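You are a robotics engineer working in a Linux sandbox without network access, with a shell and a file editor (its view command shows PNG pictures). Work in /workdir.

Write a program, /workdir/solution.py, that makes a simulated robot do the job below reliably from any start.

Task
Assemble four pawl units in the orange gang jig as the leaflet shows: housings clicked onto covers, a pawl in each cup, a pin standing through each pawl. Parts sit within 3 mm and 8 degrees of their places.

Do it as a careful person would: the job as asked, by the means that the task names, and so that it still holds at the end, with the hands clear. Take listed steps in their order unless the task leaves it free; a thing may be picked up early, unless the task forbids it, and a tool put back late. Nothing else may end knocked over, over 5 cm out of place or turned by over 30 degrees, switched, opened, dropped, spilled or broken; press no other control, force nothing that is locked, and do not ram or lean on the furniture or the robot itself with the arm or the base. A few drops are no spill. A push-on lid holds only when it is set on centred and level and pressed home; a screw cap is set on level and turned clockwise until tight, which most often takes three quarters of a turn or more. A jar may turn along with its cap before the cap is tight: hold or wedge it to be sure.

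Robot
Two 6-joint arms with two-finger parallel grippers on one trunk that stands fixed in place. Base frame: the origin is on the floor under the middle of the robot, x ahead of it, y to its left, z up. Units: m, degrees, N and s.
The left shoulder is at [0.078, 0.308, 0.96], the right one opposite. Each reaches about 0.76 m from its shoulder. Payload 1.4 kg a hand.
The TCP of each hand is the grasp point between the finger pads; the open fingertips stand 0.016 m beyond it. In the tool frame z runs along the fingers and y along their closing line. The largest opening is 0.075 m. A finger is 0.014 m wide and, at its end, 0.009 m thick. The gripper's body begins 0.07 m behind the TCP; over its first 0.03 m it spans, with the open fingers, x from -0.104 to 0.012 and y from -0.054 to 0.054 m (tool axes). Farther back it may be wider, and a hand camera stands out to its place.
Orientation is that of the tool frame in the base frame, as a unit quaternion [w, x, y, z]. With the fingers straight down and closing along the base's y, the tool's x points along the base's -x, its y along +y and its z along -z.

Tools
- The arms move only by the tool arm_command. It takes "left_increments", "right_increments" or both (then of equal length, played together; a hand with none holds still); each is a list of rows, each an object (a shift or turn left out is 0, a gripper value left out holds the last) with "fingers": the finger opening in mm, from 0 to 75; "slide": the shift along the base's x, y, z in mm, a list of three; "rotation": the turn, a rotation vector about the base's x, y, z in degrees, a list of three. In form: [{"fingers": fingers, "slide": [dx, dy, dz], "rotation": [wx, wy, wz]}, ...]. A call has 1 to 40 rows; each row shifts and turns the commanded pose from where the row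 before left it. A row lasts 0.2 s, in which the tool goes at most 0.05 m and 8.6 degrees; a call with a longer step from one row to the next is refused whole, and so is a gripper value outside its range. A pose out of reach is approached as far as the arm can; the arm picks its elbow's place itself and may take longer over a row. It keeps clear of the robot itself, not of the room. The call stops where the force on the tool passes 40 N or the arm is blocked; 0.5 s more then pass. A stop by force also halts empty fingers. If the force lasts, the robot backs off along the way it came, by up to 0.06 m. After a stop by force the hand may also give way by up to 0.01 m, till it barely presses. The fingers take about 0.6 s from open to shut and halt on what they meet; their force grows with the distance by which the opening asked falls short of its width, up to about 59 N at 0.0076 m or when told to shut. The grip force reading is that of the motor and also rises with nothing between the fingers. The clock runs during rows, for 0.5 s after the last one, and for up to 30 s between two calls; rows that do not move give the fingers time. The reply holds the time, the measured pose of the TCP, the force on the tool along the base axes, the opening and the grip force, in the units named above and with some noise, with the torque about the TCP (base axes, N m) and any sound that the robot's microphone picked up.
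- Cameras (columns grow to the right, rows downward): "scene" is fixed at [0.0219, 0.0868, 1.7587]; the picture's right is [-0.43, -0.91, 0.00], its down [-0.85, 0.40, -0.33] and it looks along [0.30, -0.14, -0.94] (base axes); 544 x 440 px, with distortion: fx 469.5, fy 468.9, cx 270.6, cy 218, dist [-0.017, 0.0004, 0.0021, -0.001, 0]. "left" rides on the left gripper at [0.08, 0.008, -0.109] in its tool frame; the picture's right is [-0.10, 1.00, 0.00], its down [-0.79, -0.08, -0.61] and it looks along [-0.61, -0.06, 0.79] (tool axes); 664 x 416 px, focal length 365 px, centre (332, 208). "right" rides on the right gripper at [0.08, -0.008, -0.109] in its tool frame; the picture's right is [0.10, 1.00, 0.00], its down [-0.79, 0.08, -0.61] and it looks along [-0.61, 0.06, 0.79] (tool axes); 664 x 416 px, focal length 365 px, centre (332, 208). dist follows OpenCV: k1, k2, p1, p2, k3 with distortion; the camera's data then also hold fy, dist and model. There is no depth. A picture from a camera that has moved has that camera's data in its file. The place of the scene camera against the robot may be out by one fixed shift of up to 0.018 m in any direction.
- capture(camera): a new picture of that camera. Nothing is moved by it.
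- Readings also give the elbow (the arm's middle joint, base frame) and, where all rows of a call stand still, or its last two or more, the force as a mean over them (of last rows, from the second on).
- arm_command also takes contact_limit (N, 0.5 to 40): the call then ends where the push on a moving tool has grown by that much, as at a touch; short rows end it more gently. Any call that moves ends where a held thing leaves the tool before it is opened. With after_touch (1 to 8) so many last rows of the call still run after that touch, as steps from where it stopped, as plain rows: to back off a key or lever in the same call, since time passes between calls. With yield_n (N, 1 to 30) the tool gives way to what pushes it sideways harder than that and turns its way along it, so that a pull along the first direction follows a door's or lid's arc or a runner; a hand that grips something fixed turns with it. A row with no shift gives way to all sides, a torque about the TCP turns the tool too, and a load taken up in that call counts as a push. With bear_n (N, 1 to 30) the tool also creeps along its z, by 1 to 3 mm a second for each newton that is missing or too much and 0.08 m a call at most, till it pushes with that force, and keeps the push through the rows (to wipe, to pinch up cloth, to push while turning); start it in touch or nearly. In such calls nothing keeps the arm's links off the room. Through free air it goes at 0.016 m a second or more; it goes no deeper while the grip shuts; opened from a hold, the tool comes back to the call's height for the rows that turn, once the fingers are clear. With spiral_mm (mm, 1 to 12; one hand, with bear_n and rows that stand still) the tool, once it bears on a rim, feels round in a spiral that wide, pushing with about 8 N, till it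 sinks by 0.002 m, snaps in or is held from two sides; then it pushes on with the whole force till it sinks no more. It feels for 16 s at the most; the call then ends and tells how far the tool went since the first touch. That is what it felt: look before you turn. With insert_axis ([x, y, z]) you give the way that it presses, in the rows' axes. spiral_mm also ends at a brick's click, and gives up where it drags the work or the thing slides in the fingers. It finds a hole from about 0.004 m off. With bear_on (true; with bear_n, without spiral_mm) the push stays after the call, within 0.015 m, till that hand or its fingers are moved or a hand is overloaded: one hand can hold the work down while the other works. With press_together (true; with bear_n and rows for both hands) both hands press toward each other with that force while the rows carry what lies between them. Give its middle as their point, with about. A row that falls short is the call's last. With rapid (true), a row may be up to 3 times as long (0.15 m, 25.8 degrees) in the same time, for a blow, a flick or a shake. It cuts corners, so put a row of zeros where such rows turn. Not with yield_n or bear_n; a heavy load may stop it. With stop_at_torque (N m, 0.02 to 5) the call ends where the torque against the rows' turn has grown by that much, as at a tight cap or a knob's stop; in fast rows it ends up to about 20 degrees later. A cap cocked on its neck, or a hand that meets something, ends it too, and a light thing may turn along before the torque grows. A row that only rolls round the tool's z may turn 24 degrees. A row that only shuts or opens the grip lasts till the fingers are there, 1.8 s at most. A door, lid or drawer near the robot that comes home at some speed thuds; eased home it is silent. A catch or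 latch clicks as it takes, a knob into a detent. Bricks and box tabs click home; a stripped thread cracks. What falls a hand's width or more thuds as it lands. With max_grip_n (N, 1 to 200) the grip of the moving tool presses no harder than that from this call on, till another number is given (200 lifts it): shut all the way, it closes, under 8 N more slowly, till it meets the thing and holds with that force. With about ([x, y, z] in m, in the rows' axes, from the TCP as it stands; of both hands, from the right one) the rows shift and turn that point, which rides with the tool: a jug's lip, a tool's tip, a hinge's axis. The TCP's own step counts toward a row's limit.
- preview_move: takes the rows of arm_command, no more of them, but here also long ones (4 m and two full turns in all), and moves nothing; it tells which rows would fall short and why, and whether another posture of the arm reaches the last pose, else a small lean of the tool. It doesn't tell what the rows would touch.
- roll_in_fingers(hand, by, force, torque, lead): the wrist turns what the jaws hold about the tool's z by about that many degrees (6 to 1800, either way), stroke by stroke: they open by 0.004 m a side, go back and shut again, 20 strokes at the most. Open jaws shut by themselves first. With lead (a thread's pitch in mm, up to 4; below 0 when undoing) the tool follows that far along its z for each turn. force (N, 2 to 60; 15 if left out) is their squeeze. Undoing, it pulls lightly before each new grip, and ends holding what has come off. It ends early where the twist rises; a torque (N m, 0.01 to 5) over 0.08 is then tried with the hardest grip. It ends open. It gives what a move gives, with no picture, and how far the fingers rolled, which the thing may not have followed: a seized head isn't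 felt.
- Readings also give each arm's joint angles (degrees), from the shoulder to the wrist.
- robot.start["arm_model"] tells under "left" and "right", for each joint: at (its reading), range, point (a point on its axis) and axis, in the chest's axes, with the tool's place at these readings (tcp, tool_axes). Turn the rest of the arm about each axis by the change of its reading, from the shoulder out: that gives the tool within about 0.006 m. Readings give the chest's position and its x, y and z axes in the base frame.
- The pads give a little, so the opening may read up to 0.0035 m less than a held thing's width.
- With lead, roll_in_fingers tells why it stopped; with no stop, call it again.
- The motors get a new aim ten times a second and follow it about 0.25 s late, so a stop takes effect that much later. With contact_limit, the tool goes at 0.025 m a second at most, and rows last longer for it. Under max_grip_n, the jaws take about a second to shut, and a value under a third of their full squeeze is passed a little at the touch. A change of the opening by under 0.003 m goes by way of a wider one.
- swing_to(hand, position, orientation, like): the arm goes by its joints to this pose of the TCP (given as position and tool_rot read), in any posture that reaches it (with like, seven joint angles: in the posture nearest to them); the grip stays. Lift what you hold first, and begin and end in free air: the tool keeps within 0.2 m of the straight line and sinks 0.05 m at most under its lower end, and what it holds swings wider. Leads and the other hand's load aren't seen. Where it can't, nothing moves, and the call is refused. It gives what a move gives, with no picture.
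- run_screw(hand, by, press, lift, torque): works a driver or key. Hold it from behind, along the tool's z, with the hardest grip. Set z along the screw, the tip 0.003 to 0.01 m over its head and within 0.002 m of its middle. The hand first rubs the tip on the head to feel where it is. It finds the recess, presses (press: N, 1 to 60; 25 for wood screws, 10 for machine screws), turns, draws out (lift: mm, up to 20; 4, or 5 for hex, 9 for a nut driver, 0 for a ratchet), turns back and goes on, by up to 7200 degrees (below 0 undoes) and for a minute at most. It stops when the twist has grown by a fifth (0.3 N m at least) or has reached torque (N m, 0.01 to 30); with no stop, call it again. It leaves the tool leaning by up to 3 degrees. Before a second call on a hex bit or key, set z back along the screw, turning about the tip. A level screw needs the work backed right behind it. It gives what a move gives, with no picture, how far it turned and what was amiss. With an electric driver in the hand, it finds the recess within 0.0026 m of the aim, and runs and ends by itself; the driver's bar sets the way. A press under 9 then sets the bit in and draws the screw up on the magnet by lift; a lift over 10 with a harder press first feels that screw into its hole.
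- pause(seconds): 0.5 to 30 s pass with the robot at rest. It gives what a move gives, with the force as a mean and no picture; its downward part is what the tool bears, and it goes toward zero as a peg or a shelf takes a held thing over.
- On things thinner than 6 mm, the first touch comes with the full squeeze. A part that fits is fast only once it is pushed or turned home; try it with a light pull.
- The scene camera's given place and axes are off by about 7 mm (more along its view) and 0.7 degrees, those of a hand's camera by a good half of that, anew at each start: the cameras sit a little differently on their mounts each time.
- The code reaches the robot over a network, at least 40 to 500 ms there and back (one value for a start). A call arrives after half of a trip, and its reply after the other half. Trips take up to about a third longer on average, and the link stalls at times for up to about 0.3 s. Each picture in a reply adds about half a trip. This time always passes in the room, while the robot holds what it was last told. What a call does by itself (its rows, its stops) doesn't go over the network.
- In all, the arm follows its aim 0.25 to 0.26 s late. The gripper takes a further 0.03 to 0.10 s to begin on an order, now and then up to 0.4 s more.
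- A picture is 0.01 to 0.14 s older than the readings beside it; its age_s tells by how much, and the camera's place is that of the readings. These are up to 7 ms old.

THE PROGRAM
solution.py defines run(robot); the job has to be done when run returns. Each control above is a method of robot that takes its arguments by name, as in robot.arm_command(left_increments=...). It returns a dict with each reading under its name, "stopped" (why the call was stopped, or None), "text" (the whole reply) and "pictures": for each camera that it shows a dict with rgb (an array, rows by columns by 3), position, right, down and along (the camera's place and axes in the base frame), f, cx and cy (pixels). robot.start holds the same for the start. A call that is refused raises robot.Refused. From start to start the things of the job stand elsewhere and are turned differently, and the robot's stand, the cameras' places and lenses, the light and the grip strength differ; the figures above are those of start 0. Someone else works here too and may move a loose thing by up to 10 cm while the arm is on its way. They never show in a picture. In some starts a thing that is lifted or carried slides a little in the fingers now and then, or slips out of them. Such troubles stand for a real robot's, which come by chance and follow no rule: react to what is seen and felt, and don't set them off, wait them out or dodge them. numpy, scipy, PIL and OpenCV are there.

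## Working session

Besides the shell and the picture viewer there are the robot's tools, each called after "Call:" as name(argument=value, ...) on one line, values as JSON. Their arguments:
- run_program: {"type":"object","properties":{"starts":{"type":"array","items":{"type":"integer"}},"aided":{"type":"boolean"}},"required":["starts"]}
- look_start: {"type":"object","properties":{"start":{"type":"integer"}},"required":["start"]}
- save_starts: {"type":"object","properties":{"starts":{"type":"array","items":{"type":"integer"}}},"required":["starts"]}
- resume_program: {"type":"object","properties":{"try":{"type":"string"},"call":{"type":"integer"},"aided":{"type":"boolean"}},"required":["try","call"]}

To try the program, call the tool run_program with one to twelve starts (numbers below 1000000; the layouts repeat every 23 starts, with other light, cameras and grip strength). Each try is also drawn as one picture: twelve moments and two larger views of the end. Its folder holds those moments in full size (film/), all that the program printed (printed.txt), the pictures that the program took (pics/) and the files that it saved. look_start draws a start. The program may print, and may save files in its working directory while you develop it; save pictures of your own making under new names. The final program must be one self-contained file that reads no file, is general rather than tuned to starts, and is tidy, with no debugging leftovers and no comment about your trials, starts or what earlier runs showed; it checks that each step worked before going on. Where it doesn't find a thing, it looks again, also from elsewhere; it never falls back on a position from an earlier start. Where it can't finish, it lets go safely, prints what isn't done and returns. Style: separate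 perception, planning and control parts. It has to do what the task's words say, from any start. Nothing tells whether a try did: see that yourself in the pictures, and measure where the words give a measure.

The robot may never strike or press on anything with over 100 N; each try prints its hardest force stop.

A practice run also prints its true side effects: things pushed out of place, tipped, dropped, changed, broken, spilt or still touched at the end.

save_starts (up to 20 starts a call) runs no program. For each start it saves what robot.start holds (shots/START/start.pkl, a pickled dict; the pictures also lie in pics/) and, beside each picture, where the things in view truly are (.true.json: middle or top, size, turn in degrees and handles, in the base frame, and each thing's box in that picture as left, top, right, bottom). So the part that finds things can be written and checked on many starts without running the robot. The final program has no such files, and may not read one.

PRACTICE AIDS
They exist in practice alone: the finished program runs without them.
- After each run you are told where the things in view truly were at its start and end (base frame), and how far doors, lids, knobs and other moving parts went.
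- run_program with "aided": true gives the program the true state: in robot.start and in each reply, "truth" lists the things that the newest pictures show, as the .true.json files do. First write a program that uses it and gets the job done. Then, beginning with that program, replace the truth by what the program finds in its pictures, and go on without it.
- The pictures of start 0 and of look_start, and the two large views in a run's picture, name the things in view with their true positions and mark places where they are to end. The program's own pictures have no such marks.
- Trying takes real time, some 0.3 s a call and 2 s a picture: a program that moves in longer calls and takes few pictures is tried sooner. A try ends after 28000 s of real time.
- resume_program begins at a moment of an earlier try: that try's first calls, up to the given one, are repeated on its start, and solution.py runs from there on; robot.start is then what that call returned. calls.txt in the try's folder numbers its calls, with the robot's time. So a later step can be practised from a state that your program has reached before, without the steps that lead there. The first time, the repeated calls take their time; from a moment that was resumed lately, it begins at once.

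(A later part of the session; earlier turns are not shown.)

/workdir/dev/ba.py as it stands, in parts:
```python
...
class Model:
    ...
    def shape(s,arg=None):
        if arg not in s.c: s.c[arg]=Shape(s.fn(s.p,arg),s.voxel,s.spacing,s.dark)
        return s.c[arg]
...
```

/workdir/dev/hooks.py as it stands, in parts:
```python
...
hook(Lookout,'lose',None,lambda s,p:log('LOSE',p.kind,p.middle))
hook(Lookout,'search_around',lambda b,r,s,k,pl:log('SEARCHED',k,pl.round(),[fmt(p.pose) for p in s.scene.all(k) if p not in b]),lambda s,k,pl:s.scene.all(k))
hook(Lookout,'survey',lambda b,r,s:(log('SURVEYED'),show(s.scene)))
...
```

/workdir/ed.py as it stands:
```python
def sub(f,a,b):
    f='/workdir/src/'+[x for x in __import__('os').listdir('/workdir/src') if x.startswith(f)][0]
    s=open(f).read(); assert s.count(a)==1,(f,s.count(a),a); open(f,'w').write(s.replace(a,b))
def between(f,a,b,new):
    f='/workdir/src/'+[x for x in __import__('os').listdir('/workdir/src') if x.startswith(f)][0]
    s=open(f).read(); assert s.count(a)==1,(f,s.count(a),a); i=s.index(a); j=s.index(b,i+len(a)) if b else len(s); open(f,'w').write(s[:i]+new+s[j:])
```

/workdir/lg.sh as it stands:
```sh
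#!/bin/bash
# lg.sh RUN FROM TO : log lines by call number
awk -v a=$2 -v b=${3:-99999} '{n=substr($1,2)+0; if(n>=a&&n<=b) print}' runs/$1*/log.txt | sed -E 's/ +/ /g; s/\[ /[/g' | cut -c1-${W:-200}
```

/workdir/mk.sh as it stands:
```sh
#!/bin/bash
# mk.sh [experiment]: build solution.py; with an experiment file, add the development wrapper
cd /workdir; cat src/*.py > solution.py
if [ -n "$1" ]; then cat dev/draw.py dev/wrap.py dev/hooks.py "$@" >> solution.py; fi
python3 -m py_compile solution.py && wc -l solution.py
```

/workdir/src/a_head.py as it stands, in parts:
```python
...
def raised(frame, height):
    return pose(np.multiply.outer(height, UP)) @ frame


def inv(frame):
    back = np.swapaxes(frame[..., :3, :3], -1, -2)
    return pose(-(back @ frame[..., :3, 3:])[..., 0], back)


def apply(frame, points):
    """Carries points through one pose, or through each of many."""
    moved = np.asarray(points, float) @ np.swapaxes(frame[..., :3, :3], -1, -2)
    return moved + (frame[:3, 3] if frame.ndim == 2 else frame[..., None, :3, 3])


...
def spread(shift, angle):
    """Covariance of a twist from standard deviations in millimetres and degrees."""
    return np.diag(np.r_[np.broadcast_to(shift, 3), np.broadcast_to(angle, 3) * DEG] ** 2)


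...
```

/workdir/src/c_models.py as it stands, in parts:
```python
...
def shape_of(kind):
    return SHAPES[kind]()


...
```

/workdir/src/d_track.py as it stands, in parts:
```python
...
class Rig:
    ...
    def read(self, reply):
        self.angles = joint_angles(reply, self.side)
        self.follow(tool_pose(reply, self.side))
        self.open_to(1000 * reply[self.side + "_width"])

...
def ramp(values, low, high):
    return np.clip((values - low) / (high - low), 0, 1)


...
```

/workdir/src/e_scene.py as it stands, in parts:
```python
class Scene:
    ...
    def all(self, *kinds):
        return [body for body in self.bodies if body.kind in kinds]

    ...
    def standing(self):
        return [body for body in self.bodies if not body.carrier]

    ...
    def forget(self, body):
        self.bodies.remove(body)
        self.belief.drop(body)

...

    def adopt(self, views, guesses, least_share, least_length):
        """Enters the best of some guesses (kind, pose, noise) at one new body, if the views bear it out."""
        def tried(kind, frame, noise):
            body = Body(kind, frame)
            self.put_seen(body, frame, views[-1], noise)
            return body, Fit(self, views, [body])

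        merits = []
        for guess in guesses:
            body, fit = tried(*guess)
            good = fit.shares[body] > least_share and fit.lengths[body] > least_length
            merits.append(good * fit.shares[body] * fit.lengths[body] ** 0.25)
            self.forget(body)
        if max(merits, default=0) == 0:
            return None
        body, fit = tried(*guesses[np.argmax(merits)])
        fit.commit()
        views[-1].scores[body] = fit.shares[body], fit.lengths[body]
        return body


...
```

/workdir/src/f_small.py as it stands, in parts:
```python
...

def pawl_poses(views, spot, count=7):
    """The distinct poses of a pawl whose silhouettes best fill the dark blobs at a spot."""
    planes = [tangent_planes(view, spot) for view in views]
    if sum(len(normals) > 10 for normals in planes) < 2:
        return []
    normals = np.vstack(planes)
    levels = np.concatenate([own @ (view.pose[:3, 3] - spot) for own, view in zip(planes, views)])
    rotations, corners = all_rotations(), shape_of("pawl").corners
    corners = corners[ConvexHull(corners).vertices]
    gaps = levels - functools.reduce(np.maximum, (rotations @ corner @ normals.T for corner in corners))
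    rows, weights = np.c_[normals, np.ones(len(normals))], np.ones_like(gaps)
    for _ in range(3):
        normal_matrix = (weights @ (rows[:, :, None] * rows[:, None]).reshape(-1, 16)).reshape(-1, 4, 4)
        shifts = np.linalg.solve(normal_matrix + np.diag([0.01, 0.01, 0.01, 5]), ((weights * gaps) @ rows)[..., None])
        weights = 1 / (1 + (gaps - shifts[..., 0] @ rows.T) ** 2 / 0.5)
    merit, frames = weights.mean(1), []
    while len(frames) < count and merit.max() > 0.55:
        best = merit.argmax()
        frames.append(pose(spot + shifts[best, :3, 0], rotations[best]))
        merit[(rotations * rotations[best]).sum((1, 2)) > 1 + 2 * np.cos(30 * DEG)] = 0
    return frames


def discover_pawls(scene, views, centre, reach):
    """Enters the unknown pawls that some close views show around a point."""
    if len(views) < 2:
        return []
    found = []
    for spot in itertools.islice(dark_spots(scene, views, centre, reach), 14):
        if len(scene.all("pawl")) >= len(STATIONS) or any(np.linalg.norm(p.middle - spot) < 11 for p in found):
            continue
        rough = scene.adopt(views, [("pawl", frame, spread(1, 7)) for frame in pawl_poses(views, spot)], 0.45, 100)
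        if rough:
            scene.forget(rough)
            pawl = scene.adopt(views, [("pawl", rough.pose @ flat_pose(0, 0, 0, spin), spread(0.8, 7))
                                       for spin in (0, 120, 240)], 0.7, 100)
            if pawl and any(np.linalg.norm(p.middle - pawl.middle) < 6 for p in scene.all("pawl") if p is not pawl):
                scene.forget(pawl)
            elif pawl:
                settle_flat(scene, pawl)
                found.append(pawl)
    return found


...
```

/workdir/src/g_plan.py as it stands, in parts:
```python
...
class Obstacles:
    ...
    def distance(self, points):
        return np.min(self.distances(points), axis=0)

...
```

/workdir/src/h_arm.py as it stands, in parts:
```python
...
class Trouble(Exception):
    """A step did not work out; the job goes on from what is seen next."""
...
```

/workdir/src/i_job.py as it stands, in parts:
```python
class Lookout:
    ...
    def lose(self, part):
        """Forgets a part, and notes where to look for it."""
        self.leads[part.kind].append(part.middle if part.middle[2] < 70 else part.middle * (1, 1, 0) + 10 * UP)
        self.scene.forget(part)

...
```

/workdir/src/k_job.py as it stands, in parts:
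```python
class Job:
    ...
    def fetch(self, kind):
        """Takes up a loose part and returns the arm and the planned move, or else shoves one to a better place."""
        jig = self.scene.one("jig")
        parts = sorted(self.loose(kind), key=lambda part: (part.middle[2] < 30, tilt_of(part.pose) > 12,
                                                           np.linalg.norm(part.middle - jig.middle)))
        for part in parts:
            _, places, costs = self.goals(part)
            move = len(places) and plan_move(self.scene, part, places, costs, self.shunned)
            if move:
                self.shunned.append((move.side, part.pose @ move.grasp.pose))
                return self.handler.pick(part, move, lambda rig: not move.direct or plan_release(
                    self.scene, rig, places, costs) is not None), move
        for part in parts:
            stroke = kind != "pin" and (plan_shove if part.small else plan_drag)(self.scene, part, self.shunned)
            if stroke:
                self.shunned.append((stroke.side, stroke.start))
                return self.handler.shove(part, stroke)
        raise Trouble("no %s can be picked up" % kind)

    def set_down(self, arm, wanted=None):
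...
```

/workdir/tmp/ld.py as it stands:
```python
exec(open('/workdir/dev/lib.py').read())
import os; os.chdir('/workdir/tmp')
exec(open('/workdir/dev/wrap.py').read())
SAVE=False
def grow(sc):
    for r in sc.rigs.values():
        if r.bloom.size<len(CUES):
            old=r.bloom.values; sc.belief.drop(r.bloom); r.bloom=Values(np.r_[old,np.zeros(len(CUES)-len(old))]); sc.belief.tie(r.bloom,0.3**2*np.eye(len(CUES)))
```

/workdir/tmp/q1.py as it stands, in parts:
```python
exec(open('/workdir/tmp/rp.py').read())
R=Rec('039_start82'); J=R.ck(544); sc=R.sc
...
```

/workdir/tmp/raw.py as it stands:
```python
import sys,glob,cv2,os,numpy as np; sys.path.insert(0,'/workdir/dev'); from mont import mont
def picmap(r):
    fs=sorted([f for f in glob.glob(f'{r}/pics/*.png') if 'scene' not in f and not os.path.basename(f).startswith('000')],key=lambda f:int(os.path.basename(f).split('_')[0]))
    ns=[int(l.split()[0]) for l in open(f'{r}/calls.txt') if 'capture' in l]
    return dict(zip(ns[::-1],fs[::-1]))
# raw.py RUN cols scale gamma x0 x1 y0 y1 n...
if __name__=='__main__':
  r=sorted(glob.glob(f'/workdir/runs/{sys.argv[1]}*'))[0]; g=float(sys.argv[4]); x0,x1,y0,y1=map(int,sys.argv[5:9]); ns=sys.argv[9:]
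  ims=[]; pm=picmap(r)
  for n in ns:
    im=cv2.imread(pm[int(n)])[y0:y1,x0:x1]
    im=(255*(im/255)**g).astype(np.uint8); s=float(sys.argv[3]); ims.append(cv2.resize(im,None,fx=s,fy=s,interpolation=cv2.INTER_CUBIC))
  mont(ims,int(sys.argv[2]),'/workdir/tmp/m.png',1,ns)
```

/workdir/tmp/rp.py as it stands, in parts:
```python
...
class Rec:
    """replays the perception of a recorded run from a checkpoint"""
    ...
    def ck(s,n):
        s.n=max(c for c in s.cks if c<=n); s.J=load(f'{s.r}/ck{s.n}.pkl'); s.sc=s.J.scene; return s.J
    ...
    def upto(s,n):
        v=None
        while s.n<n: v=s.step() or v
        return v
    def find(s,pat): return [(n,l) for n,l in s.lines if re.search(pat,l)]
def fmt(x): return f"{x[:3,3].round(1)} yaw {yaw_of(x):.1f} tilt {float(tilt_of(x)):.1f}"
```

```bash
cd /workdir; cat src/g_plan.py
```

```text
# ============================================================================
# Planning
# ============================================================================

FINGERTIP = 17.3
# The room that a finger takes up, as boxes (low corner, high corner) with y counted from its inner face.
FINGER_BOXES = (((-7, 0, 5.3), (7, 9, FINGERTIP)), ((-32.5, 0, -12.7), (8, 10.2, 5.3)), ((-74, 0, -60), (8, 26, -12.7)))
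# The hand behind its fingers as rounded boxes (low corner, high corner, radius): palm, wrist, camera.
BULK = (((-104, -54, -100), (12, 54, -60), 3), ((-75, -25, -235), (-15, 25, -100), 30),
        ((20, -10, -122), (87, 10, -118), 26))
ROBOT_STAND = (178, 145)
DOWNWARD = np.diag([-1.0, 1, -1])
YAWS = turn(UP, np.arange(0, 360, 30) * DEG)
# Leans at which a part may be let go, and their costs. Up to 60 degrees a pawl falls onto its flat side.
LEANS = {0: 0, 12: 0.4, 24: 1.5, 34: 3, 44: 5, 52: 5, 59: 7, 100: 12, 115: 12, 180: 20}

Move = collections.namedtuple("Move", "side grasp opening goal direct")
Stroke = collections.namedtuple("Stroke", "side start end edge")


def hand_rotations(yaws, tilts):
    """Tool axes with level pads; a positive tilt points the fingers away from the camera."""
    return turn(UP, np.multiply(yaws, DEG)) @ turn(LEFT, np.multiply(tilts, -DEG)) @ DOWNWARD


def box_distance(coordinates, low, high):
    return np.sqrt(sum(np.square(c - c.clip(a, b)) for c, a, b in zip(coordinates, low, high)))


def hand_distance(points, width, bulk=BULK):
    """Distance of points in the tool's axes from the fingers and the bulk behind them."""
    x, y, z = np.ascontiguousarray(np.moveaxis(points, -1, 0), np.float32)
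    folded = x, np.abs(y) - np.float32(width / 2), z
    return functools.reduce(np.minimum, [box_distance(folded, low, high) for low, high in FINGER_BOXES]
                            + [box_distance((x, y, z), low, high) - radius for low, high, radius in bulk])


def hand_corners(width):
    """The hand's outermost points, each with a radius."""
    finger = np.vstack([grid(*zip(low, high), [0]) for low, high in FINGER_BOXES]) + (0, width / 2, 0, 0)
    table = np.vstack([finger, finger * (1, -1, 1, 1), *(grid(*zip(low, high), [r]) for low, high, r in BULK)])
    return table[:, :3], table[:, 3]


class Obstacles:
    """The bench, the wall on its right, the robot's own stand and the bodies that stand on the bench."""

    def __init__(self, scene, ignore=()):
        self.bodies = [body for body in scene.standing() if body not in ignore]
        self.margins = [10 * (body.kind == "leaflet") for body in self.bodies]
        self.unseen_leaflet, self.wall = not scene.one("leaflet"), scene.bench()[0, 1] + 25

    def distances(self, points):
        """Distance of points from each body and, last, from the stand."""
        return [*(body.shape.distance(apply(inv(body.pose), points)) - margin
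                  for body, margin in zip(self.bodies, self.margins)),
                np.linalg.norm(np.maximum(points[..., ::2] - ROBOT_STAND, 0), axis=-1)]

    def distance(self, points):
        return np.min(self.distances(points), axis=0)

    def clearance(self, tools, width, load=None):
        """How far the hand stays from everything at each pose, with the points of a load if given."""
        corners, radii = hand_corners(width)
        if load is not None:
            corners, radii = np.r_[corners, load], np.r_[radii, np.zeros(len(load))]
        corners = apply(tools, corners)
        to_bodies = self.distances(corners)
        distances = np.min([*to_bodies, corners[..., 2], corners[..., 1] - self.wall], axis=0)
        if self.unseen_leaflet:
            distances = np.minimum(distances, np.maximum(550 - corners[..., 0], corners[..., 2] - 290))
        nearest = (distances - radii).min(1)
        for body, margin, to_body in zip(self.bodies, self.margins, to_bodies):
            close = (to_body - radii).min(1) < np.minimum(nearest, 15) + 30
            if close.any():
                points = apply(inv(tools[close]) @ body.pose, body.shape.skin)
                nearest[close] = np.minimum(nearest[close], hand_distance(points, width).min(1) - margin)
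        return nearest


def grasp_family(kind, width, line, yaws, tilts, depths, shifts, purchase):
    """Grasps that pinch a part along a line of contact.

    For each way of holding the hand and each depth of the fingertips beyond the line's middle, it
    keeps the sideways shift that covers the most of the line without touching the rest of the part.
    """
    line, skin = np.linspace(*line, 15), shape_of(kind).skin
    for yaw, tilt, depth in grid(yaws, tilts, depths):
        rotation = hand_rotations(yaw, tilt)
        poses = pose(line[7], rotation) @ pose(grid(shifts, [0], [depth - FINGERTIP]))
        points = apply(inv(poses), skin[np.linalg.norm(skin - line[7], axis=1) < width / 2 + 40])
        free = np.min([hand_distance(points, width + more, ()).min(1) for more in (1.2, 6, 12)], axis=0) > 0.5
        x, _, z = np.moveaxis(apply(inv(poses), line), -1, 0)
        inset = np.min([FINGERTIP - z, FINGER_BOXES[0][1][0] - np.abs(x)], axis=0)
        covered = free * ramp(inset, 0, 2).mean(1) * np.linalg.norm(line[-1] - line[0])
        best = np.argmax(covered - 0.01 * np.abs(shifts))
        if covered[best] > 0.35 * purchase:
            yield Grasp(poses[best], poses[best], width, line[7], 3 * max(0, 1 - covered[best] / purchase))


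def corner_grasps(corner):
    """Grasps that pinch a corner of the pawl's plate flatwise, just clear of the hub."""
    for swing, shift, flip, roll in grid((-28, -14, 0, 14, 28), (-3.5, 0, 3.5), (1, -1), (0, 12, 24, 34)):
        outward = turn(UP, swing * DEG) @ unit(corner)
        purchase, sideways = corner @ outward - 4.8, np.cross(outward, UP)
        pinch = corner - purchase / 2 * outward + PAWL_PLATE / 2 * UP
        tool = pose((FINGERTIP - purchase / 2) * outward + shift * sideways,
                    np.c_[flip * sideways, flip * UP, -outward])
        yield Grasp(pose(pinch, turn(sideways, -roll * DEG)) @ tool, pose(pinch) @ tool, PAWL_PLATE, pinch,
                    2 * (4.8 - purchase) + abs(shift) / 4 + (roll / 28) ** 2)


def rim_grasps(corner, shifts):
    """Grasps that take an overturned pawl across its plate, from a corner to the opposite edge."""
    middle, heading = 1.85 * unit(corner), angle_about(UP, LEFT, corner) / DEG
    return grasp_family("pawl", 15.4, (middle, middle + PAWL_PLATE * UP), (heading, heading + 180),
                        np.arange(132, 229, 8), (3, 4.5), shifts, 3)


@functools.cache
def grasps_of(kind):
    """All grasps of a kind of part, as one Grasp of arrays."""
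    around, tilts, shifts = np.arange(0, 360, 15), np.r_[-32:25:8, 28:53:4], np.arange(-8, 8.1, 1)
    if kind == "cover":
        rows = [*grasp_family(kind, 2 * BODY_RADIUS, ((0, 0, 12), (1, 0, 18)), (0, 180), tilts, (4, 6), shifts, 5.5),
                *(grasp._replace(cost=grasp.cost + 3) for grasp in grasp_family(
                    kind, 69.7, ((5.8, 0, 12), (5.8, 0, 17)), (90, 270), tilts, (5,), shifts, 4))]
    elif kind == "housing":
        rows = grasp_family(kind, 22.44, ((0, 0, 21), (0, 0, 34)), around, tilts, (3, 6), shifts, 11)
    elif kind == "pawl":
        rows = list(grasp_family(kind, 7.6, ((0, 0, 3.4), (0, 0, PAWL_HEIGHT)), around, np.arange(-56, 57, 8),
                                 (-0.3, 0.8, 1.8), shifts, 3.5))
        for corner in np.array(PAWL_CORNERS):
            rows += [*corner_grasps(corner), *rim_grasps(corner, shifts)]
    else:
        head = (0, 0, PIN_LENGTH - 2), (0, 0, PIN_LENGTH)
        rows = [grasp._replace(cost=grasp.cost + ((tilt - 8) / 16) ** 2) for tilt in range(-8, 33, 8)
                for grasp in grasp_family(kind, 4.92, head, around, [tilt], [4.5], shifts, 2)]
    return Grasp(*map(np.array, zip(*rows)))


def approach_widths(width):
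    """How far the fingers open to go round a part: as a rule, and where there is less and less room."""
    return np.minimum(75, np.add(width, (8, 5.5, 3.5) if width < 10 else (16, 10, 6)))


def release_width(width):
    return min(75, width + (3.6 if width < 4 else 6 if width < 10 else 9))


def reach_costs(rig, tools, most_lean=53):
    """What it costs to work at tool poses; infinite where the arm cannot, or cannot lift from there.

    A leaning hand, a joint near its limit, an arm across the trunk and a stretched elbow each add to it.
    """
    costs = np.full(tools.shape[:-2], np.inf)
    upright = (tools[..., 2, 2] < -np.cos(most_lean * DEG)) & (rig.outward * tools[..., 1, 3] > -200)
    low, high = (rig.rough_postures(raised(tools[upright], lift)) for lift in (0, 60))
    slack = np.minimum(rig.chain.slack(low), rig.chain.slack(high))
    lean = np.arccos(np.clip(-tools[upright][:, 2, 2], -1, 1)) / DEG
    crossing = low[:, 0] / DEG
    strains = np.maximum([lean / 28, (11 - slack) / 5, (crossing - 58) / 6, (55 - low[:, 2] / DEG) / 15], 0)
    costs[upright] = np.where(slack > 2.5, np.square(strains).sum(0), np.inf)
    return costs


def shun_costs(side, tools, shunned):
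    """The cost of tool poses that are like earlier ones, given as (side, pose), from which nothing came."""
    costs = np.zeros(len(tools))
    for other, tool in shunned:
        offsets = inv(tool) @ tools
        costs += 2.5 * (other == side) * (np.linalg.norm(offsets[:, :3, 3], axis=1) < 15) \
            * (np.linalg.norm(rotvec(offsets), axis=1) < 12 * DEG)
    return costs


class Router:
    """Finds the cheapest way to bring a part to one of some goals, at once or by way of a set-down."""

    SET_DOWN = 4.0

    def __init__(self, scene, part, start, goals, goal_costs, stages=(), shunned=()):
        threaded = [pin for pin in scene.all("pin") if part.kind == "pawl" and apart(pin.pose, part.pose)[0] < 8]
        self.rigs, self.obstacles = scene.rigs, Obstacles(scene, [part, *threaded])
        self.grasps = grasps_of(part.kind)
        self.count, self.goal_costs = len(self.grasps.pose), np.reshape(goal_costs, (-1, 1))
        self.places = np.array([start, *goals, *stages])
        self.goals, self.stages = slice(1, 1 + len(goals)), slice(1 + len(goals), None)
        self.costs = np.full((len(self.places), len(SIDES) * self.count), np.inf)
        self.checked = np.zeros((len(self.places), self.count), bool)
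        self.own, self.openings = np.tile(self.grasps.cost, len(SIDES)), np.zeros(self.count)
        tools = start @ self.grasps.pose
        self.costs[0] = np.hstack([reach_costs(self.rigs[side], tools) + shun_costs(side, tools, shunned)
                                   for side in SIDES])
        self._estimate(self.goals)

    def _estimate(self, rows):
        rows = np.arange(len(self.places))[rows]
        for batch in np.array_split(rows, len(rows) // 30 + 1):
            tools = self.places[batch, None] @ self.grasps.settled
            self.costs[batch] = np.hstack([reach_costs(self.rigs[side], tools) for side in SIDES])

    def _tightness(self, tools, opening, lifts):
        room = np.array([self.obstacles.clearance(raised(tools, lift), opening) for lift in lifts])
        return np.where(room > 0.3, 1.2 * np.exp(-np.maximum(room, 0) / 1.5), np.inf).sum(0)

    def _check(self, place, ranking):
        """Adds the cost of tight clearance to the likeliest grasps at a place that are still unchecked."""
        ranking = np.where(self.checked[place], np.inf, ranking.reshape(len(SIDES), -1).min(0))
        batch = np.argsort(ranking)[:12]
        for width in set(self.grasps.width[batch]):
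            chosen = batch[np.isfinite(ranking[batch]) & (self.grasps.width[batch] == width)]
            if len(chosen):
                tools = self.places[place] @ (self.grasps.settled if place else self.grasps.pose)[chosen]
                openings = [release_width(width)] if place else approach_widths(width)
                costs = [self._tightness(tools, opening, (0, 4, 10, 22)) + 3 * rank
                         for rank, opening in enumerate(openings)] + self._tightness(tools, width, [0])
                self.costs[place].reshape(len(SIDES), -1)[:, chosen] += costs.min(0)
                self.checked[place, chosen] = True
                if not place:
                    self.openings[chosen] = openings[costs.argmin(0)]

    def _legs(self, staged):
        """The cheapest route by the present estimates: its cost, and its legs as (from, to, option)."""
        picking, placing = self.costs[0] + self.own, self.costs[self.goals] + self.goal_costs
        goal, option = np.unravel_index(np.argmin(picking + placing), placing.shape)
        best = picking[option] + placing[goal, option], [(0, 1 + goal, option)]
        if staged:
            there, onward = picking + self.costs[self.stages], self.costs[self.stages] + self.own + placing.min(0)
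            distances = np.linalg.norm(self.places[self.stages, None, :3, 3] - self.places[:2, :3, 3], axis=2)
            nearer = distances[:, 1] < np.linalg.norm((self.places[0] - self.places[1])[:3, 3]) - 30
            totals = there.min(1) + distances.sum(1) / 400 \
                + np.minimum(onward.min(1), np.where(nearer, 50 + distances[:, 1] / 20, np.inf))
            stage = np.argmin(totals)
            if totals[stage] + self.SET_DOWN < best[0]:
                place, option = self.stages.start + stage, onward[stage].argmin()
                legs = [(0, place, there[stage].argmin()), (place, 1 + placing[:, option].argmin(), option)]
                best = totals[stage] + self.SET_DOWN, legs[:1 + np.isfinite(onward[stage].min())]
        return best

    def _search(self, staged):
        for _ in range(400):
            cost, legs = self._legs(staged)
            unchecked = [(place, start, end) for start, end, option in legs for place in (start, end)
                         if not self.checked[place, option % self.count]]
            if not np.isfinite(cost) or not unchecked:
                return cost, legs
            place, start, end = unchecked[0]
            self._check(place, self.costs[start] + self.costs[end] + self.own)
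        return np.inf, []

    def first_move(self):
        """The route's first move, which is `direct` if it ends on a goal; None if there is no way."""
        cost, legs = self._search(False)
        if cost > self.SET_DOWN + 2 and len(self.places) > self.stages.start:
            self._estimate(self.stages)
            cost, legs = self._search(True)
        if not np.isfinite(cost):
            return None
        _, end, option = legs[0]
        side, grasp = divmod(option, self.count)
        return Move(SIDES[side], Grasp(*(field[grasp] for field in self.grasps)), self.openings[grasp],
                    self.places[end], end < self.goals.stop)


def free_spots(scene, part, count):
    """Bare places on the bench, spread evenly."""
    (near, right), (_, left) = scene.bench()
    spots = grid(np.arange(near + 65, 620, 12), np.arange(right + 150, left - 150, 12), [9])
    room = Obstacles(scene, [part]).distance(spots) - part.shape.radius
    merit, chosen = np.where(room > 6, np.minimum(room, 45), 0), []
    while merit.any() and len(chosen) < count:
        chosen.append(spots[np.argmax(merit - spots[:, 0] / 30 - 1e3 * (merit == 0))] * (1, 1, 0))
        merit[np.linalg.norm(spots[:, :2] - chosen[-1][:2], axis=1) < 55] = 0
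    return np.reshape(chosen, (-1, 3))


def resting_poses(part, spots, rotations):
    """The part turned in each way, with its middle over each spot and its lowest point on the table."""
    frames = pose(rotation=rotations)
    middles = apply(frames, part.shape.middle[None])[:, 0]
    middles[:, 2] = np.minimum(apply(frames, part.shape.corners)[..., 2].min(1), 0)
    return pose(spots[:, None] - middles, rotations).reshape(-1, 4, 4)


def spare_places(scene, part):
    """Where a part can be left upright for a while: a pin in the rack, the others on the bare table."""
    if part.kind != "pin":
        return resting_poses(part, free_spots(scene, part, 14), YAWS)
    feet = apply(scene.one("rack").pose, grid([0], SLOTS, [RACK_FLOOR]))
    feet = feet[Obstacles(scene, [part]).distance(feet + (PIN_LENGTH - 2) * UP) > 4]
    return pose(feet[:, None], YAWS).reshape(-1, 4, 4)


def leaning_places(scene, part, near, tops, most):
    """Poses and their costs in which a part can be let go over the bare table near a point.

    They lean by up to `most` degrees, such that one of the part's own directions `tops` comes toward upright.
    """
    spots = free_spots(scene, part, 14)
    spots = spots[np.argsort(np.linalg.norm(spots - near, axis=1) + spots[:, 0])[:4]]
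    leans, drops = [lean for lean in LEANS if lean <= most], np.array([0, 2.5])
    rotations = YAWS[:, None, None] @ [turn(unit(np.cross(top, UP)), np.multiply(leans, DEG)) for top in tops]
    places = raised(resting_poses(part, spots, rotations.reshape(-1, 3, 3))[:, None], drops).reshape(-1, 4, 4)
    return places, np.resize(np.add.outer([LEANS[lean] for lean in leans], 1.5 * drops), len(places))


def plan_move(scene, part, goals, goal_costs, shunned):
    """The next move toward a goal. A tipped part, other than a pin, is first stood up on the bare table."""
    tilt = tilt_of(part.pose)
    if tilt < 12 or part.kind == "pin":
        return Router(scene, part, part.pose, goals, goal_costs, spare_places(scene, part), shunned).first_move()
    tops = [part.pose[2, :3]] if tilt < 150 else [LEFT, -LEFT]
    places, costs = leaning_places(scene, part, part.middle, tops, tilt + 8 if part.small else 12)
    move = Router(scene, part, part.pose, places, costs, (), shunned).first_move()
    return move and move._replace(direct=False)


def level_way(heading):
    return turn(UP, heading * DEG) @ AHEAD


def plan_stroke(scene, part, point, span, headings, leans, shunned):
    """The cheapest level stroke of the shut fingers' leading edge through a point; None if there is no room.

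    The hand leans into the stroke. `headings` and `leans` hold the choices with their costs.
    """
    options, obstacles = [], Obstacles(scene, [part])
    for heading, lean, face in itertools.product(headings, leans, (90, 180, 270)):
        way, upright = level_way(heading), hand_rotations(heading + face, 0)
        edge, rotation = way @ upright * FINGER_BOXES[0][1] + FINGERTIP * UP, turn(np.cross(UP, way), lean * DEG)
        tools = pose(point + np.outer(np.linspace(*span, 5), way), rotation @ upright) @ pose(-edge)
        for side, rig in scene.rigs.items():
            cost = reach_costs(rig, tools, lean + 1).max() + shun_costs(side, tools[:1], shunned)[0]
            options.append((cost + headings[heading] + leans[lean], side, tools, edge))
    for cost, side, tools, edge in sorted(options, key=lambda option: option[0]):
        if np.isfinite(cost) and obstacles.clearance(np.r_[tools, raised(tools[::4], 20)], 0).min() > 1:
            return Stroke(side, tools[0], tools[-1], edge)
    return None


def plan_shove(scene, pawl, shunned):
    """A stroke that pushes a pawl out of an awkward place; best toward its flat side, onto which it may tip."""
    corners, obstacles = apply(pawl.pose, pawl.shape.corners), Obstacles(scene, [pawl])
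    top, headings = corners[corners[:, 2] > corners[:, 2].max() - 1].mean(0), {}
    for swerve in range(-180, 180, 30):
        heading = np.arctan2(-pawl.pose[1, 2], -pawl.pose[0, 2]) / DEG + swerve
        landing = (top + np.outer((7, 12, 17), level_way(heading))) * (1, 1, 0) + (corners[:, 2].min() + 6) * UP
        if obstacles.distance(landing).min() > 4:
            headings[heading] = abs(swerve) / 20
    return plan_stroke(scene, pawl, top - 5.5 * UP, (-9, 15), headings, {28: 0, 22: 1.2, 16: 2.4}, shunned)


def plan_drag(scene, shell, shunned):
    """A stroke that draws a cover or housing by its bore to where it lies nearer and freer."""
    skin, obstacles, headings = apply(shell.pose, shell.shape.skin), Obstacles(scene, [shell]), {}
    for heading, length in grid(range(0, 360, 15), (35, 65)):
        shift = length * level_way(heading)
        rooms = [obstacles.distance(skin + share * shift).min() for share in (0.3, 0.65, 1)]
        distance = min(np.linalg.norm(shell.middle + shift - rig.chain.points[0] * (1, 1, 0))
                       for rig in scene.rigs.values())
        if min(rooms) > 2:
            headings.setdefault(length, {})[heading] = max(distance - 500, 0) / 10 + 4 * ramp(rooms[-1], 25, 0)
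    bore = apply(shell.pose, (BORE_TOPS[shell.kind] - 4) * UP)
    strokes = (plan_stroke(scene, shell, bore, (-1, length), headings[length], dict.fromkeys((40, 48, 55, 62), 0),
                           shunned) for length in sorted(headings, reverse=True))
    return next(filter(None, strokes), None)


def tool_for(rig, place):
    """The tool pose at which the hand has its load at a place, or at each of many."""
    return place @ inv(rig.held.pose) @ rig.hand.pose


def load_pose(rig):
    return rig.camera() @ rig.held.pose


def foot_of(rig):
    """The origin of what the hand holds, in the tool's axes."""
    return (inv(rig.hand.pose) @ rig.held.pose)[:3, 3]


def stroke_after(place):
    """How the open fingers go sideways to lay a pawl flat that they have let go in a steep pose."""
    return -16 * unit(place[:3, 2] * (1, 1, 0)) * (40 < tilt_of(place) < 80)


def plan_release(scene, rig, places, costs):
    """The number of the best place at which the hand can leave its load as it lies; None if there is none."""
    tools, obstacles = tool_for(rig, places), Obstacles(scene)
    costs, best, least = costs + reach_costs(rig, tools), None, np.inf
    for index in np.argsort(costs)[:150]:
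        if costs[index] >= least:
            break
        way = pose([np.zeros(3), *(stroke_after(places[index]) + np.outer((0, 8, 22), UP))]) @ tools[index]
        room = obstacles.clearance(way, release_width(rig.grasp.width - 0.8)).min()
        cost = costs[index] + 2 * ramp(room, 2, 0)
        if room > 0 and cost < least:
            best, least = index, cost
    return best


def plan_set_down(scene, rig, wanted):
    """Where the hand can leave its load for a while: at the wanted place or else a spare one; None if nowhere."""
    def choices():
        if wanted is not None:
            yield wanted[None], 0
        here, places = rig.tool()[:3, 3], spare_places(scene, rig.held)
        yield places, np.linalg.norm(places[:, :3, 3] - here, axis=1) / 100
        yield leaning_places(scene, rig.held, here, [-tool_for(rig, np.eye(4))[:3, 2]], 180)

    for places, costs in choices():
        index = plan_release(scene, rig, places, costs)
        if index is not None:
            return places[index]
    return None


def drawn_back(rig, tool, retreats, lifts):
    """Poses over a tool pose, each drawn back toward the arm's shoulder; only those that the arm reaches."""
    back = unit((rig.chain.points[0] - tool[:3, 3]) * (1, 1, 0))
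    tools = rig.within_limits(pose(np.outer(retreats, back)) @ raised(tool, lifts))
    return tools[rig.chain.slack(rig.rough_postures(tools)) > 1]


def way_points(rig, tool):
    retreats, heights = grid((0, 40, 110), (90, 115, 150, 200)).T
    return drawn_back(rig, tool, retreats, np.maximum(heights - tool[2, 3], 0))


def plan_transit(scene, rig, goal, margin=12):
    """Tool poses by way of which the hand gets to a goal, lifting as little as is safe; None if there are none.

    Away from its ends the way keeps a margin from everything, or else a smaller one.
    """
    obstacles, start = Obstacles(scene), rig.tool()
    load = apply(inv(rig.hand.pose) @ rig.held.pose, thinned(rig.held.shape.skin, 8)) if rig.held else None
    ends = obstacles.clearance(np.array([start, goal]), rig.width, load)

    def are_clear(tools):
        distances = np.linalg.norm(tools[:, None, :3, 3] - [start[:3, 3], goal[:3, 3]], axis=2)
        needed = np.minimum(margin, (ends - 1 + margin / 80 * distances).min(1))
        return obstacles.clearance(tools, rig.width, load) >= needed

    @functools.cache
    def is_open(first, second):
        return are_clear(rig.rough_tools(np.linspace(postures[first], postures[second], 13))).all()

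    vias = np.array([*way_points(rig, start), *way_points(rig, goal), pose((330, 180 * rig.outward, 240), DOWNWARD)])
    tools = np.array([start, goal, *vias[are_clear(vias)]])
    postures, steps, low = rig.rough_postures(tools), tools[:, None, :3, 3] - tools[:, :3, 3], tools[:, 2, 3] < 82
    lengths = 30 + np.linalg.norm(steps, axis=2) + 50 * np.linalg.norm(postures[:, None] - postures, axis=2)
    lengths[(low[:, None] | low) & (np.linalg.norm(steps[..., :2], axis=2) > 42)] = np.inf
    while rig.chain.slack(postures[1]) > 1:
        previous, route = dijkstra(lengths, indices=0, return_predecessors=True)[1], [1]
        if previous[1] < 0:
            break
        while route[0]:
            route.insert(0, previous[route[0]])
        blocked = next((leg for leg in zip(route, route[1:]) if not is_open(*leg)), None)
        if blocked is None:
            return tools[route[1:]]
        lengths[blocked] = np.inf
    return plan_transit(scene, rig, goal, margin / 2) if margin > 4 else None


def parking_pose(scene, rig):
    """A high pose on the arm's own side."""
    return pose((270, np.clip(450 * rig.outward, *(scene.bench()[:, 1] + (125, -100))), 240), DOWNWARD)


def plan_view(scene, rig, target, distance, yaw=0, tilt=0, avoid=()):
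    """The cost and the tool pose of a view of a point, as near as may be to a wanted yaw and tilt.

    The point shows just above the fingertips. Directions near those in `avoid` cost more.
    """
    options = grid(np.arange(-150, 151, 15), np.arange(-30, 41, 10), distance * np.array([1, 1.15, 1.35, 1.7]))
    rotations = hand_rotations(options[:, 0], options[:, 1])
    camera = inv(rig.hand.pose)
    sight = rotations @ camera[:3, :3] @ unit((0, -0.29, 1))
    tools = pose(target - options[:, 2:] * sight - rotations @ camera[:3, 3], rotations)
    slack = rig.chain.slack(rig.rough_postures(tools))
    costs = ((options[:, 0] - yaw) / 40) ** 2 + ((options[:, 1] - tilt) / 20) ** 2 \
        + 6 * (options[:, 2] / distance - 1) + (np.maximum(10 - slack, 0) / 5) ** 2
    for direction in avoid:
        costs += 6 * ramp(sight @ direction, np.cos(28 * DEG), 1)
    costs[slack < 3] = np.inf
    obstacles = Obstacles(scene)
    for batch in np.array_split(np.argsort(costs)[:np.isfinite(costs).sum()], 30):
        if len(batch):
            rays = target - np.linspace(25, 120, 20)[:, None] * sight[batch, None]
            room = np.min([obstacles.clearance(tools[batch], width) for width in (rig.width, 40, 75)], axis=0)
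            good = (room > 14) & (obstacles.distance(rays).min(1) > 4)
            if good.any():
                return costs[batch[good][0]], tools[batch[good][0]]
    return np.inf, None
```

```bash
cd /workdir; export OMP_NUM_THREADS=1 OPENBLAS_NUM_THREADS=1; cat > tmp/e1.py <<'E'
from ed import *
sub('e_','''    def adopt(self, views, guesses''','''    def rest_gap(self, kind, frame):
        """How far a part would have to rise or sink from a pose to rest on the table or on a larger body."""
        lifts = np.arange(-10, 10.1)
        corners = apply(raised(frame, lifts), shape_of(kind).corners)
        room = np.min([corners[..., 2], *(body.shape.distance(apply(inv(body.pose), corners))
                                          for body in self.standing() if not body.small)], axis=(0, 2))
        return np.abs(lifts[(room > 0) & (room < 1.6)]).min(initial=10)

    def adopt(self, views, guesses''')
sub('e_','''            merits.append(good * fit.shares[body] * fit.lengths[body] ** 0.25)
''','''            rests = ramp(self.rest_gap("pawl", fit.poses[body]), 14, 2) if body.kind == "pawl" else 1
            merits.append(good * rests * fit.shares[body] * fit.lengths[body] ** 0.25)
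''')
sub('f_','def pawl_poses(views, spot, count=7):','def pawl_poses(views, spot, count=18):')
sub('f_','''        rough = scene.adopt(views, [("pawl", frame, spread(1, 7)) for frame in pawl_poses(views, spot)], 0.45, 100)
''','''        frames = sorted(pawl_poses(views, spot), key=lambda frame: scene.rest_gap("pawl", frame) > 3)
        rough = scene.adopt(views, [("pawl", frame, spread(1, 7)) for frame in frames[:7]], 0.45, 100)
''')
sub('k_','''        raise Trouble("no %s can be picked up" % kind)
''','''        self.lookout.rounds += 1
        for part in parts:
            if part.missable:
                self.lookout.lose(part)
        raise Trouble("no %s can be picked up" % kind)
''')
E
PYTHONPATH=. python3 tmp/e1.py; ./mk.sh; cat > tmp/q2.py <<'E'
exec(open('/workdir/tmp/rp.py').read())
import time
runs=sys.argv[1:]
for run in runs:
    R=Rec(run)
    for n,l in R.find('^SEARCHED pawl'):
        place=np.array(l.split('[')[1].split(']')[0].split(),float)
        J=R.ck(n-1); sc=R.sc
        lost=[(m,x) for m,x in R.lines if R.n<=m<n and (x.startswith('LOSE') or x.startswith('GRIPPED') or x.startswith('SEARCHED'))]
        try: R.upto(n)
        except Exception as e: print(run,n,'ERR',e); continue
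        for b in sc.all('pawl'):
            if b.loose and not b.carrier: sc.forget(b)
        views=sc.views[-3:]
        t=time.time()
        found=discover_pawls(sc,views,place,110)
        print(run,n,'was',l[13:]); print('     now',[fmt(p.pose)+' %.2f gap %d'%(views[-1].scores[p][0],sc.rest_gap('pawl',p.pose)) for p in found],round(time.time()-t,1),flush=True)
E
timeout 560 python3 tmp/q2.py 039_start82 037_start95 039_start88 > tmp/q2a.txt 2>&1 & timeout 560 python3 tmp/q2.py 039_start62 039_start43 039_start68 039_start83 > tmp/q2b.txt 2>&1; wait; cat tmp/q2a.txt tmp/q2b.txt | cut -c1-330
```

```text
2836 solution.py
039_start82 275 was  [477. 154.  10.] ['[481.4 215.5  15.1] yaw -49.9 tilt 0.5', '[481.6 171.3  15.2] yaw -9.5 tilt 0.1', '[483.8 118.7  11.6] yaw 15.0 tilt 48.2']
     now ['[483.8 118.7  11.6] yaw 15.0 tilt 48.1 0.87 gap 1', '[481.6 171.3  15.3] yaw -9.4 tilt 0.4 0.93 gap 0', '[481.4 215.6  15.1] yaw -49.9 tilt 0.3 0.96 gap 0', '[481.  259.5  15.3] yaw -89.5 tilt 0.3 0.91 gap 0'] 9.0
039_start82 283 was  [476. 234.  10.] ['[481.1 259.4  15.2] yaw -89.7 tilt 0.2']
     now ['[481.1 259.4  15.3] yaw -89.7 tilt 0.2 0.92 gap 0', '[481.3 215.5  15.4] yaw -49.3 tilt 0.5 0.95 gap 0', '[481.7 171.5  15.4] yaw -9.8 tilt 0.4 0.95 gap 0'] 17.0
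039_start82 498 was  [488. 117.  14.] ['[486.5 117.2  13.7] yaw 13.5 tilt 110.1']
     now ['[486.5 117.2  13.7] yaw 13.5 tilt 110.1 0.84 gap 2'] 2.4
039_start82 548 was  [248. 142.   7.] ['[255.7 138.5   4.3] yaw 117.8 tilt 176.5']
     now ['[255.9 138.4   0.1] yaw -144.7 tilt 2.1 0.72 gap 1'] 2.4
037_start95 251 was  [487. 301.  10.] ['[491.1 320.7  15.7] yaw -9.7 tilt 0.3', '[482.6 276.9  11.9] yaw 18.4 tilt 46.6', '[490.8 364.7  15.9] yaw -49.9 tilt 0.4', '[490.7 408.8  19. ] yaw -54.4 tilt 176.1']
     now ['[491.1 320.8  15.6] yaw -9.7 tilt 0.3 0.94 gap 0', '[482.6 276.9  11.9] yaw 18.4 tilt 46.6 0.95 gap 1', '[490.8 364.7  15.8] yaw -49.8 tilt 0.4 0.97 gap 0', '[490.8 409.   15.6] yaw -89.8 tilt 0.3 0.87 gap 0'] 10.7
037_start95 411 was  [254. 290.   7.] ['[254.4 290.6   0.2] yaw -0.9 tilt 0.4']
     now ['[254.4 290.6   0.2] yaw -0.9 tilt 0.4 0.83 gap 0'] 2.6
039_start88 284 was  [543. 247.  10.] ['[547.4 264.4  15.4] yaw -10.7 tilt 0.2', '[548.2 207.    7.5] yaw 30.7 tilt 0.8', '[536.  299.1  14.1] yaw -70.3 tilt 109.1', '[559.8 344.3   7.5] yaw -95.3 tilt 0.1']
     now ['[547.4 264.4  15.4] yaw -10.7 tilt 0.2 0.93 gap 0', '[548.2 206.9   7.5] yaw 30.7 tilt 0.8 0.89 gap 1', '[536.  299.1  14.1] yaw -70.3 tilt 109.1 0.93 gap 1', '[559.8 344.3   7.5] yaw -95.3 tilt 0.2 0.94 gap 1'] 8.9
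039_start88 487 was  [304. 293.   8.] []
     now [] 3.8
039_start88 502 was  [547. 220.  10.] []
     now [] 0.5
039_start88 508 was  [548. 264.  10.] []
     now [] 0.6
039_start88 514 was  [548. 308.  10.] []
     now [] 0.2
039_start88 520 was  [549. 352.  10.] []
     now [] 0.2
039_start88 528 was  [570. 280.  10.] []
     now [] 1.2
039_start88 536 was  [430. 280.  10.] []
     now [] 0.1
039_start88 544 was  [570. 420.  10.] []
     now [] 0.5
039_start88 553 was  [570. 140.  10.] []
     now [] 0.2
039_start88 560 was  [710. 280.  10.] []
     now [] 2.1
039_start88 567 was  [430. 420.  10.] []
     now [] 0.1
039_start88 574 was  [430. 140.  10.] []
     now [] 2.1
039_start88 581 was  [710. 420.  10.] []
     now [] 0.1
039_start88 581 was  [710. 140.  10.] []
     now [] 0.1
039_start88 589 was  [290. 280.  10.] ['[306.8 301.4   0.1] yaw -53.5 tilt 2.0']
     now ['[306.8 301.4   0.1] yaw -53.5 tilt 2.0 0.82 gap 1'] 2.7
039_start62 290 was  [551. 136.  10.] ['[557.8 196.8  15.9] yaw -52.1 tilt 0.3', '[566.7 101.3   7.6] yaw 43.7 tilt 0.5', '[559.4 240.8  15.8] yaw -92.1 tilt 0.7', '[567.4 159.    7.7] yaw -0.4 tilt 0.5']
     now ['[557.7 196.7  15.8] yaw -52.1 tilt 0.3 0.98 gap 0', '[559.3 240.7  15.8] yaw -92.1 tilt 0.7 0.94 gap 0', '[567.4 159.    7.6] yaw -0.4 tilt 0.5 0.91 gap 1', '[566.9 101.    7.1] yaw 45.5 tilt 1.0 0.81 gap 2'] 12.6
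039_start43 592 was  [591. 187.  10.] ['[597.9 248.   16. ] yaw -51.8 tilt 0.1', '[596.9 204.1  15.9] yaw -11.4 tilt 0.0', '[608.3 156.3  14.4] yaw 36.2 tilt 110.3', '[606.3 286.6  12.1] yaw -96.1 tilt 41.4']
     now ['[597.9 248.   16. ] yaw -51.8 tilt 0.1 0.94 gap 0', '[596.9 204.1  15.9] yaw -11.4 tilt 0.0 0.97 gap 0', '[608.3 156.3  14.4] yaw 36.2 tilt 110.3 0.90 gap 1', '[606.3 286.6  12.1] yaw -96.1 tilt 41.4 0.90 gap 1'] 9.3
039_start43 769 was  [348. 236.   9.] ['[352.3 229.2   0. ] yaw 141.4 tilt 1.5']
     now ['[352.3 229.2   0. ] yaw 141.4 tilt 1.9 0.82 gap 1'] 1.3
039_start43 879 was  [350. 295.   7.] ['[345.3 291.8   0.1] yaw 0.4 tilt 0.2']
     now ['[345.3 291.8   0.1] yaw 0.4 tilt 0.2 0.86 gap 0'] 1.9
039_start68 248 was  [493. 161.  10.] ['[496.8 178.8  15.3] yaw -8.8 tilt 0.1', '[495.8 222.7  15.5] yaw -48.5 tilt 0.5', '[488.2 122.7  13.8] yaw 39.9 tilt 106.6']
     now ['[495.8 222.7  15.5] yaw -48.5 tilt 0.5 0.95 gap 0', '[496.8 178.8  15.3] yaw -8.8 tilt 0.2 0.92 gap 0', '[488.2 122.7  13.8] yaw 39.9 tilt 106.6 0.96 gap 1'] 14.7
039_start68 256 was  [491. 241.  10.] ['[482.2 264.2   7.7] yaw -89.4 tilt 0.2']
     now ['[495.8 222.9  15.5] yaw -48.7 tilt 0.5 0.96 gap 0', '[482.1 264.2   7.7] yaw -89.5 tilt 0.3 0.92 gap 1', '[496.7 179.   15.4] yaw -9.3 tilt 0.4 0.94 gap 0'] 11.0
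039_start68 443 was  [268. 198.   5.] ['[270.9 198.    0.2] yaw 179.3 tilt 0.8']
     now ['[270.9 198.    0.2] yaw 179.3 tilt 0.8 0.83 gap 0'] 2.2
039_start68 534 was  [267. 138.   9.] ['[271.2 142.5   0.2] yaw 30.9 tilt 0.1']
     now ['[271.2 142.5   0.2] yaw 30.9 tilt 0.1 0.85 gap 0'] 1.9
039_start83 269 was  [528. 200.  10.] ['[532.8 216.9  15.5] yaw -10.0 tilt 0.2', '[540.3 156.8  14.1] yaw 34.3 tilt 110.0']
     now ['[532.8 216.9  15.4] yaw -10.0 tilt 0.2 0.94 gap 0', '[540.3 156.7  14.1] yaw 34.3 tilt 110.0 0.92 gap 1', '[530.8 255.6  20.6] yaw 13.8 tilt 85.2 0.70 gap 1'] 10.3
039_start83 276 was  [528. 280.  10.] ['[532.7 260.9  15.6] yaw -49.8 tilt 0.4', '[545.  305.6   7.6] yaw -94.1 tilt 0.5']
     now ['[532.7 261.1  15.7] yaw -49.8 tilt 0.5 0.96 gap 0', '[532.8 217.2  15.7] yaw -9.8 tilt 0.3 0.92 gap 0', '[544.9 305.7   7.7] yaw -94.1 tilt 0.5 0.91 gap 1'] 17.8
039_start83 495 was  [295. 246.   8.] ['[299.6 252.3   0.2] yaw -78.2 tilt 0.7']
     now ['[299.6 252.3   0.2] yaw -78.2 tilt 0.8 0.75 gap 0'] 3.1
```

```bash
cd /workdir; export OMP_NUM_THREADS=1 OPENBLAS_NUM_THREADS=1; W=200 ./lg.sh 039_start88 470 500 | grep -v "creep\|fingers" | cut -c1-220 | uniq; grep -n "TROUBLE\|TEXT" runs/039_start88/log.txt | cut -c1-250;  grep -n "TROUBLE\|TEXT" runs/039_start43/log.txt | cut -c1-250
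```

```text
[470 867s] look left 0.3s shift [0.6 0.08] paw0.84/50 jig0.81/270 hou0.52/198 hou0.74/243
[476 872s] look left 0.4s shift [0.41 0.04] paw0.83/50 jig0.82/261 hou0.50/183 hou0.77/240
[476 872s] DOWN [-1. -1.4 2.7] yaw -0.2 tilt 0.1 inhand [-3. 1.5 22.6] w 2.6
[478 878s] move l [320.4 321.8 22.1] by 16.1 err [-0.77 1.51 -0.25] rot [-0.06 -0.15 -0.14] F [-1.1, -1.7, 0.2] w 6.6
[479 880s] move l [319.6 323.3 53.8] by 32.0 err [0.41 0.72 0.69] rot [0.01 -0.28 0.07] F [0.1, 0.1, -1.4] w 6.6
[479 880s] LOSE pawl [304.32 292.98 7.98]
[480 884s] move l [326.4 290.7 71.5] by 37.9 err [0.07 -0.17 -0.88] rot [-0.1 0.09 -0.34] F [1.9, 0.2, -0.4] w 6.6
[482 886s] look left 0.2s shift [0.37 0.16] han0.87/721 jig0.66/461 hou0.92/171
[483 891s] move l [305.8 291. 75.2] by 21.3 err [-1.17 0.45 0.48] rot [0.25 -0.01 0.11] F [0.7, -0.2, -0.8] w 74.7
[484 891s] look left 0.2s shift [0.32 0.16] han0.86/721 str0.92/258
[485 898s] move l [296. 302.8 90. ] by 20.3 err [-0.35 0.96 0.4 ] rot [0.22 -0.16 0.43] F [0.7, 0.6, -0.5] w 74.7
[486 900s] move l [296.1 302.8 74. ] by 16.4 err [0.02 -0.05 0.47] rot [-0.08 0.1 -0.22] F [-1.8, 0.6, 0.6] w 74.7
[487 900s] look left 0.6s shift [0.76 0.24] han0.88/718 jig0.56/549 str0.94/246 hou0.62/186 hou0.71/297
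[487 900s] adopt pawl 3 7 ('[306.7 301.1 1.1] yaw -55.8 tilt 3.9', array([0.67, 343.58]))
[487 900s] adopt pawl 3 3 None
[487 900s] adopt pawl 3 7 ('[306.6 301.1 1.2] yaw -56.0 tilt 4.3', array([0.68, 345.13]))
[487 900s] adopt pawl 3 3 None
[487 900s] SEARCHED pawl [304. 293. 8.] []
[488 907s] move l [296.8 303.1 90. ] by 15.8 err [-0.43 -0.25 1.02] rot [-0.07 0.16 0.03] F [-0.1, 0.9, -1.2] w 74.7
[489 913s] move l [305.2 290.7 75.2] by 21.8 err [0.05 -0.13 0.03] rot [-0.1 -0.17 0.23] F [-1.4, 0.6, -0.3] w 74.7
[490 913s] look left 0.2s shift [0.92 0.27] han0.89/718 jig0.92/31 str0.92/216
[491 919s] move l [302.1 292. 75.2] by 4.3 err [0.6 0.14 0.14] rot [0.2 -0.19 -0.35] F [0.5, -0.4, -0.3] w 74.7
[492 919s] look left 0.3s shift [0.27 0.17] han0.87/718 jig0.67/270 str0.92/213 hou0.73/48
[493 921s] move l [302.9 292.1 90. ] by 14.4 err [-0.49 0.39 -0.47] rot [0.08 0.26 -0.34] F [0.6, 0.2, -1.5] w 74.7
[494 924s] TEXT None | left hand out of reach, approached as far as the arm can: row 9 (row 9: the arm would meet the robot's body; short by 0.005 m and 5.0 degrees) / left joints allow a turn about t
[495 926s] TROUBLE the arm was stopped: out of reach
[496 932s] move l [505.5 226. 90. ] by 255.6 err [-3.1 -0.62 -0.77] rot [0.3 0.43 0. ] F [-5.6, 1.0, -0.3] w 74.7
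[497 935s] move l [544.9 219.5 76.7] by 44.8 err [0.51 0.16 -0.92] rot [0.27 0.25 -0.11] F [-3.7, 0.6, 0.5] w 74.7
[498 935s] look left 0.4s shift [0.69 0.21] han0.89/718 jig0.65/685 str0.86/555 hou0.87/225 hou0.70/114
[499 940s] move l [523.3 218.2 72.3] by 22.7 err [0.58 0.29 -0.74] rot [0.14 -0.04 -0. ] F [1.2, -0.3, -0.2] w 74.7
[500 940s] look left 0.3s shift [0.48 0.18] han0.88/718 jig0.71/214 str0.89/965 hou0.87/155
195:[176 352s] TEXT None | left joints allow a turn about the tool's z of: [150.0, -90.0] / heard: snap
228:[209 409s] TEXT None | left joints allow a turn about the tool's z of: [120.0, -120.0] / heard: snap
258:[236 458s] TEXT None | left joints allow a turn about the tool's z of: [200.0, -30.0] / heard: snap
289:[271 514s] TEXT None | left joints allow a turn about the tool's z of: [200.0, -40.0] / heard: snap
472:[494 924s] TEXT None | left hand out of reach, approached as far as the arm can: row 9 (row 9: the arm would meet the robot's body; short by 0.005 m and 5.0 degrees) / left joints allow a turn about the tool's z of: [120.0, 0.0]
473:[495 926s] TROUBLE the arm was stopped: out of reach
220:[185 427s] TEXT None | left joints allow a turn about the tool's z of: [110.0, -130.0] / heard: snap
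252:[218 486s] TEXT None | left joints allow a turn about the tool's z of: [210.0, -30.0] / heard: snap
285:[248 541s] TEXT None | left joints allow a turn about the tool's z of: [10.0, -80.0] / heard: snap
509:[578 1250s] TEXT None | right joints allow a turn about the tool's z of: [10.0, -60.0] / heard: snap
```

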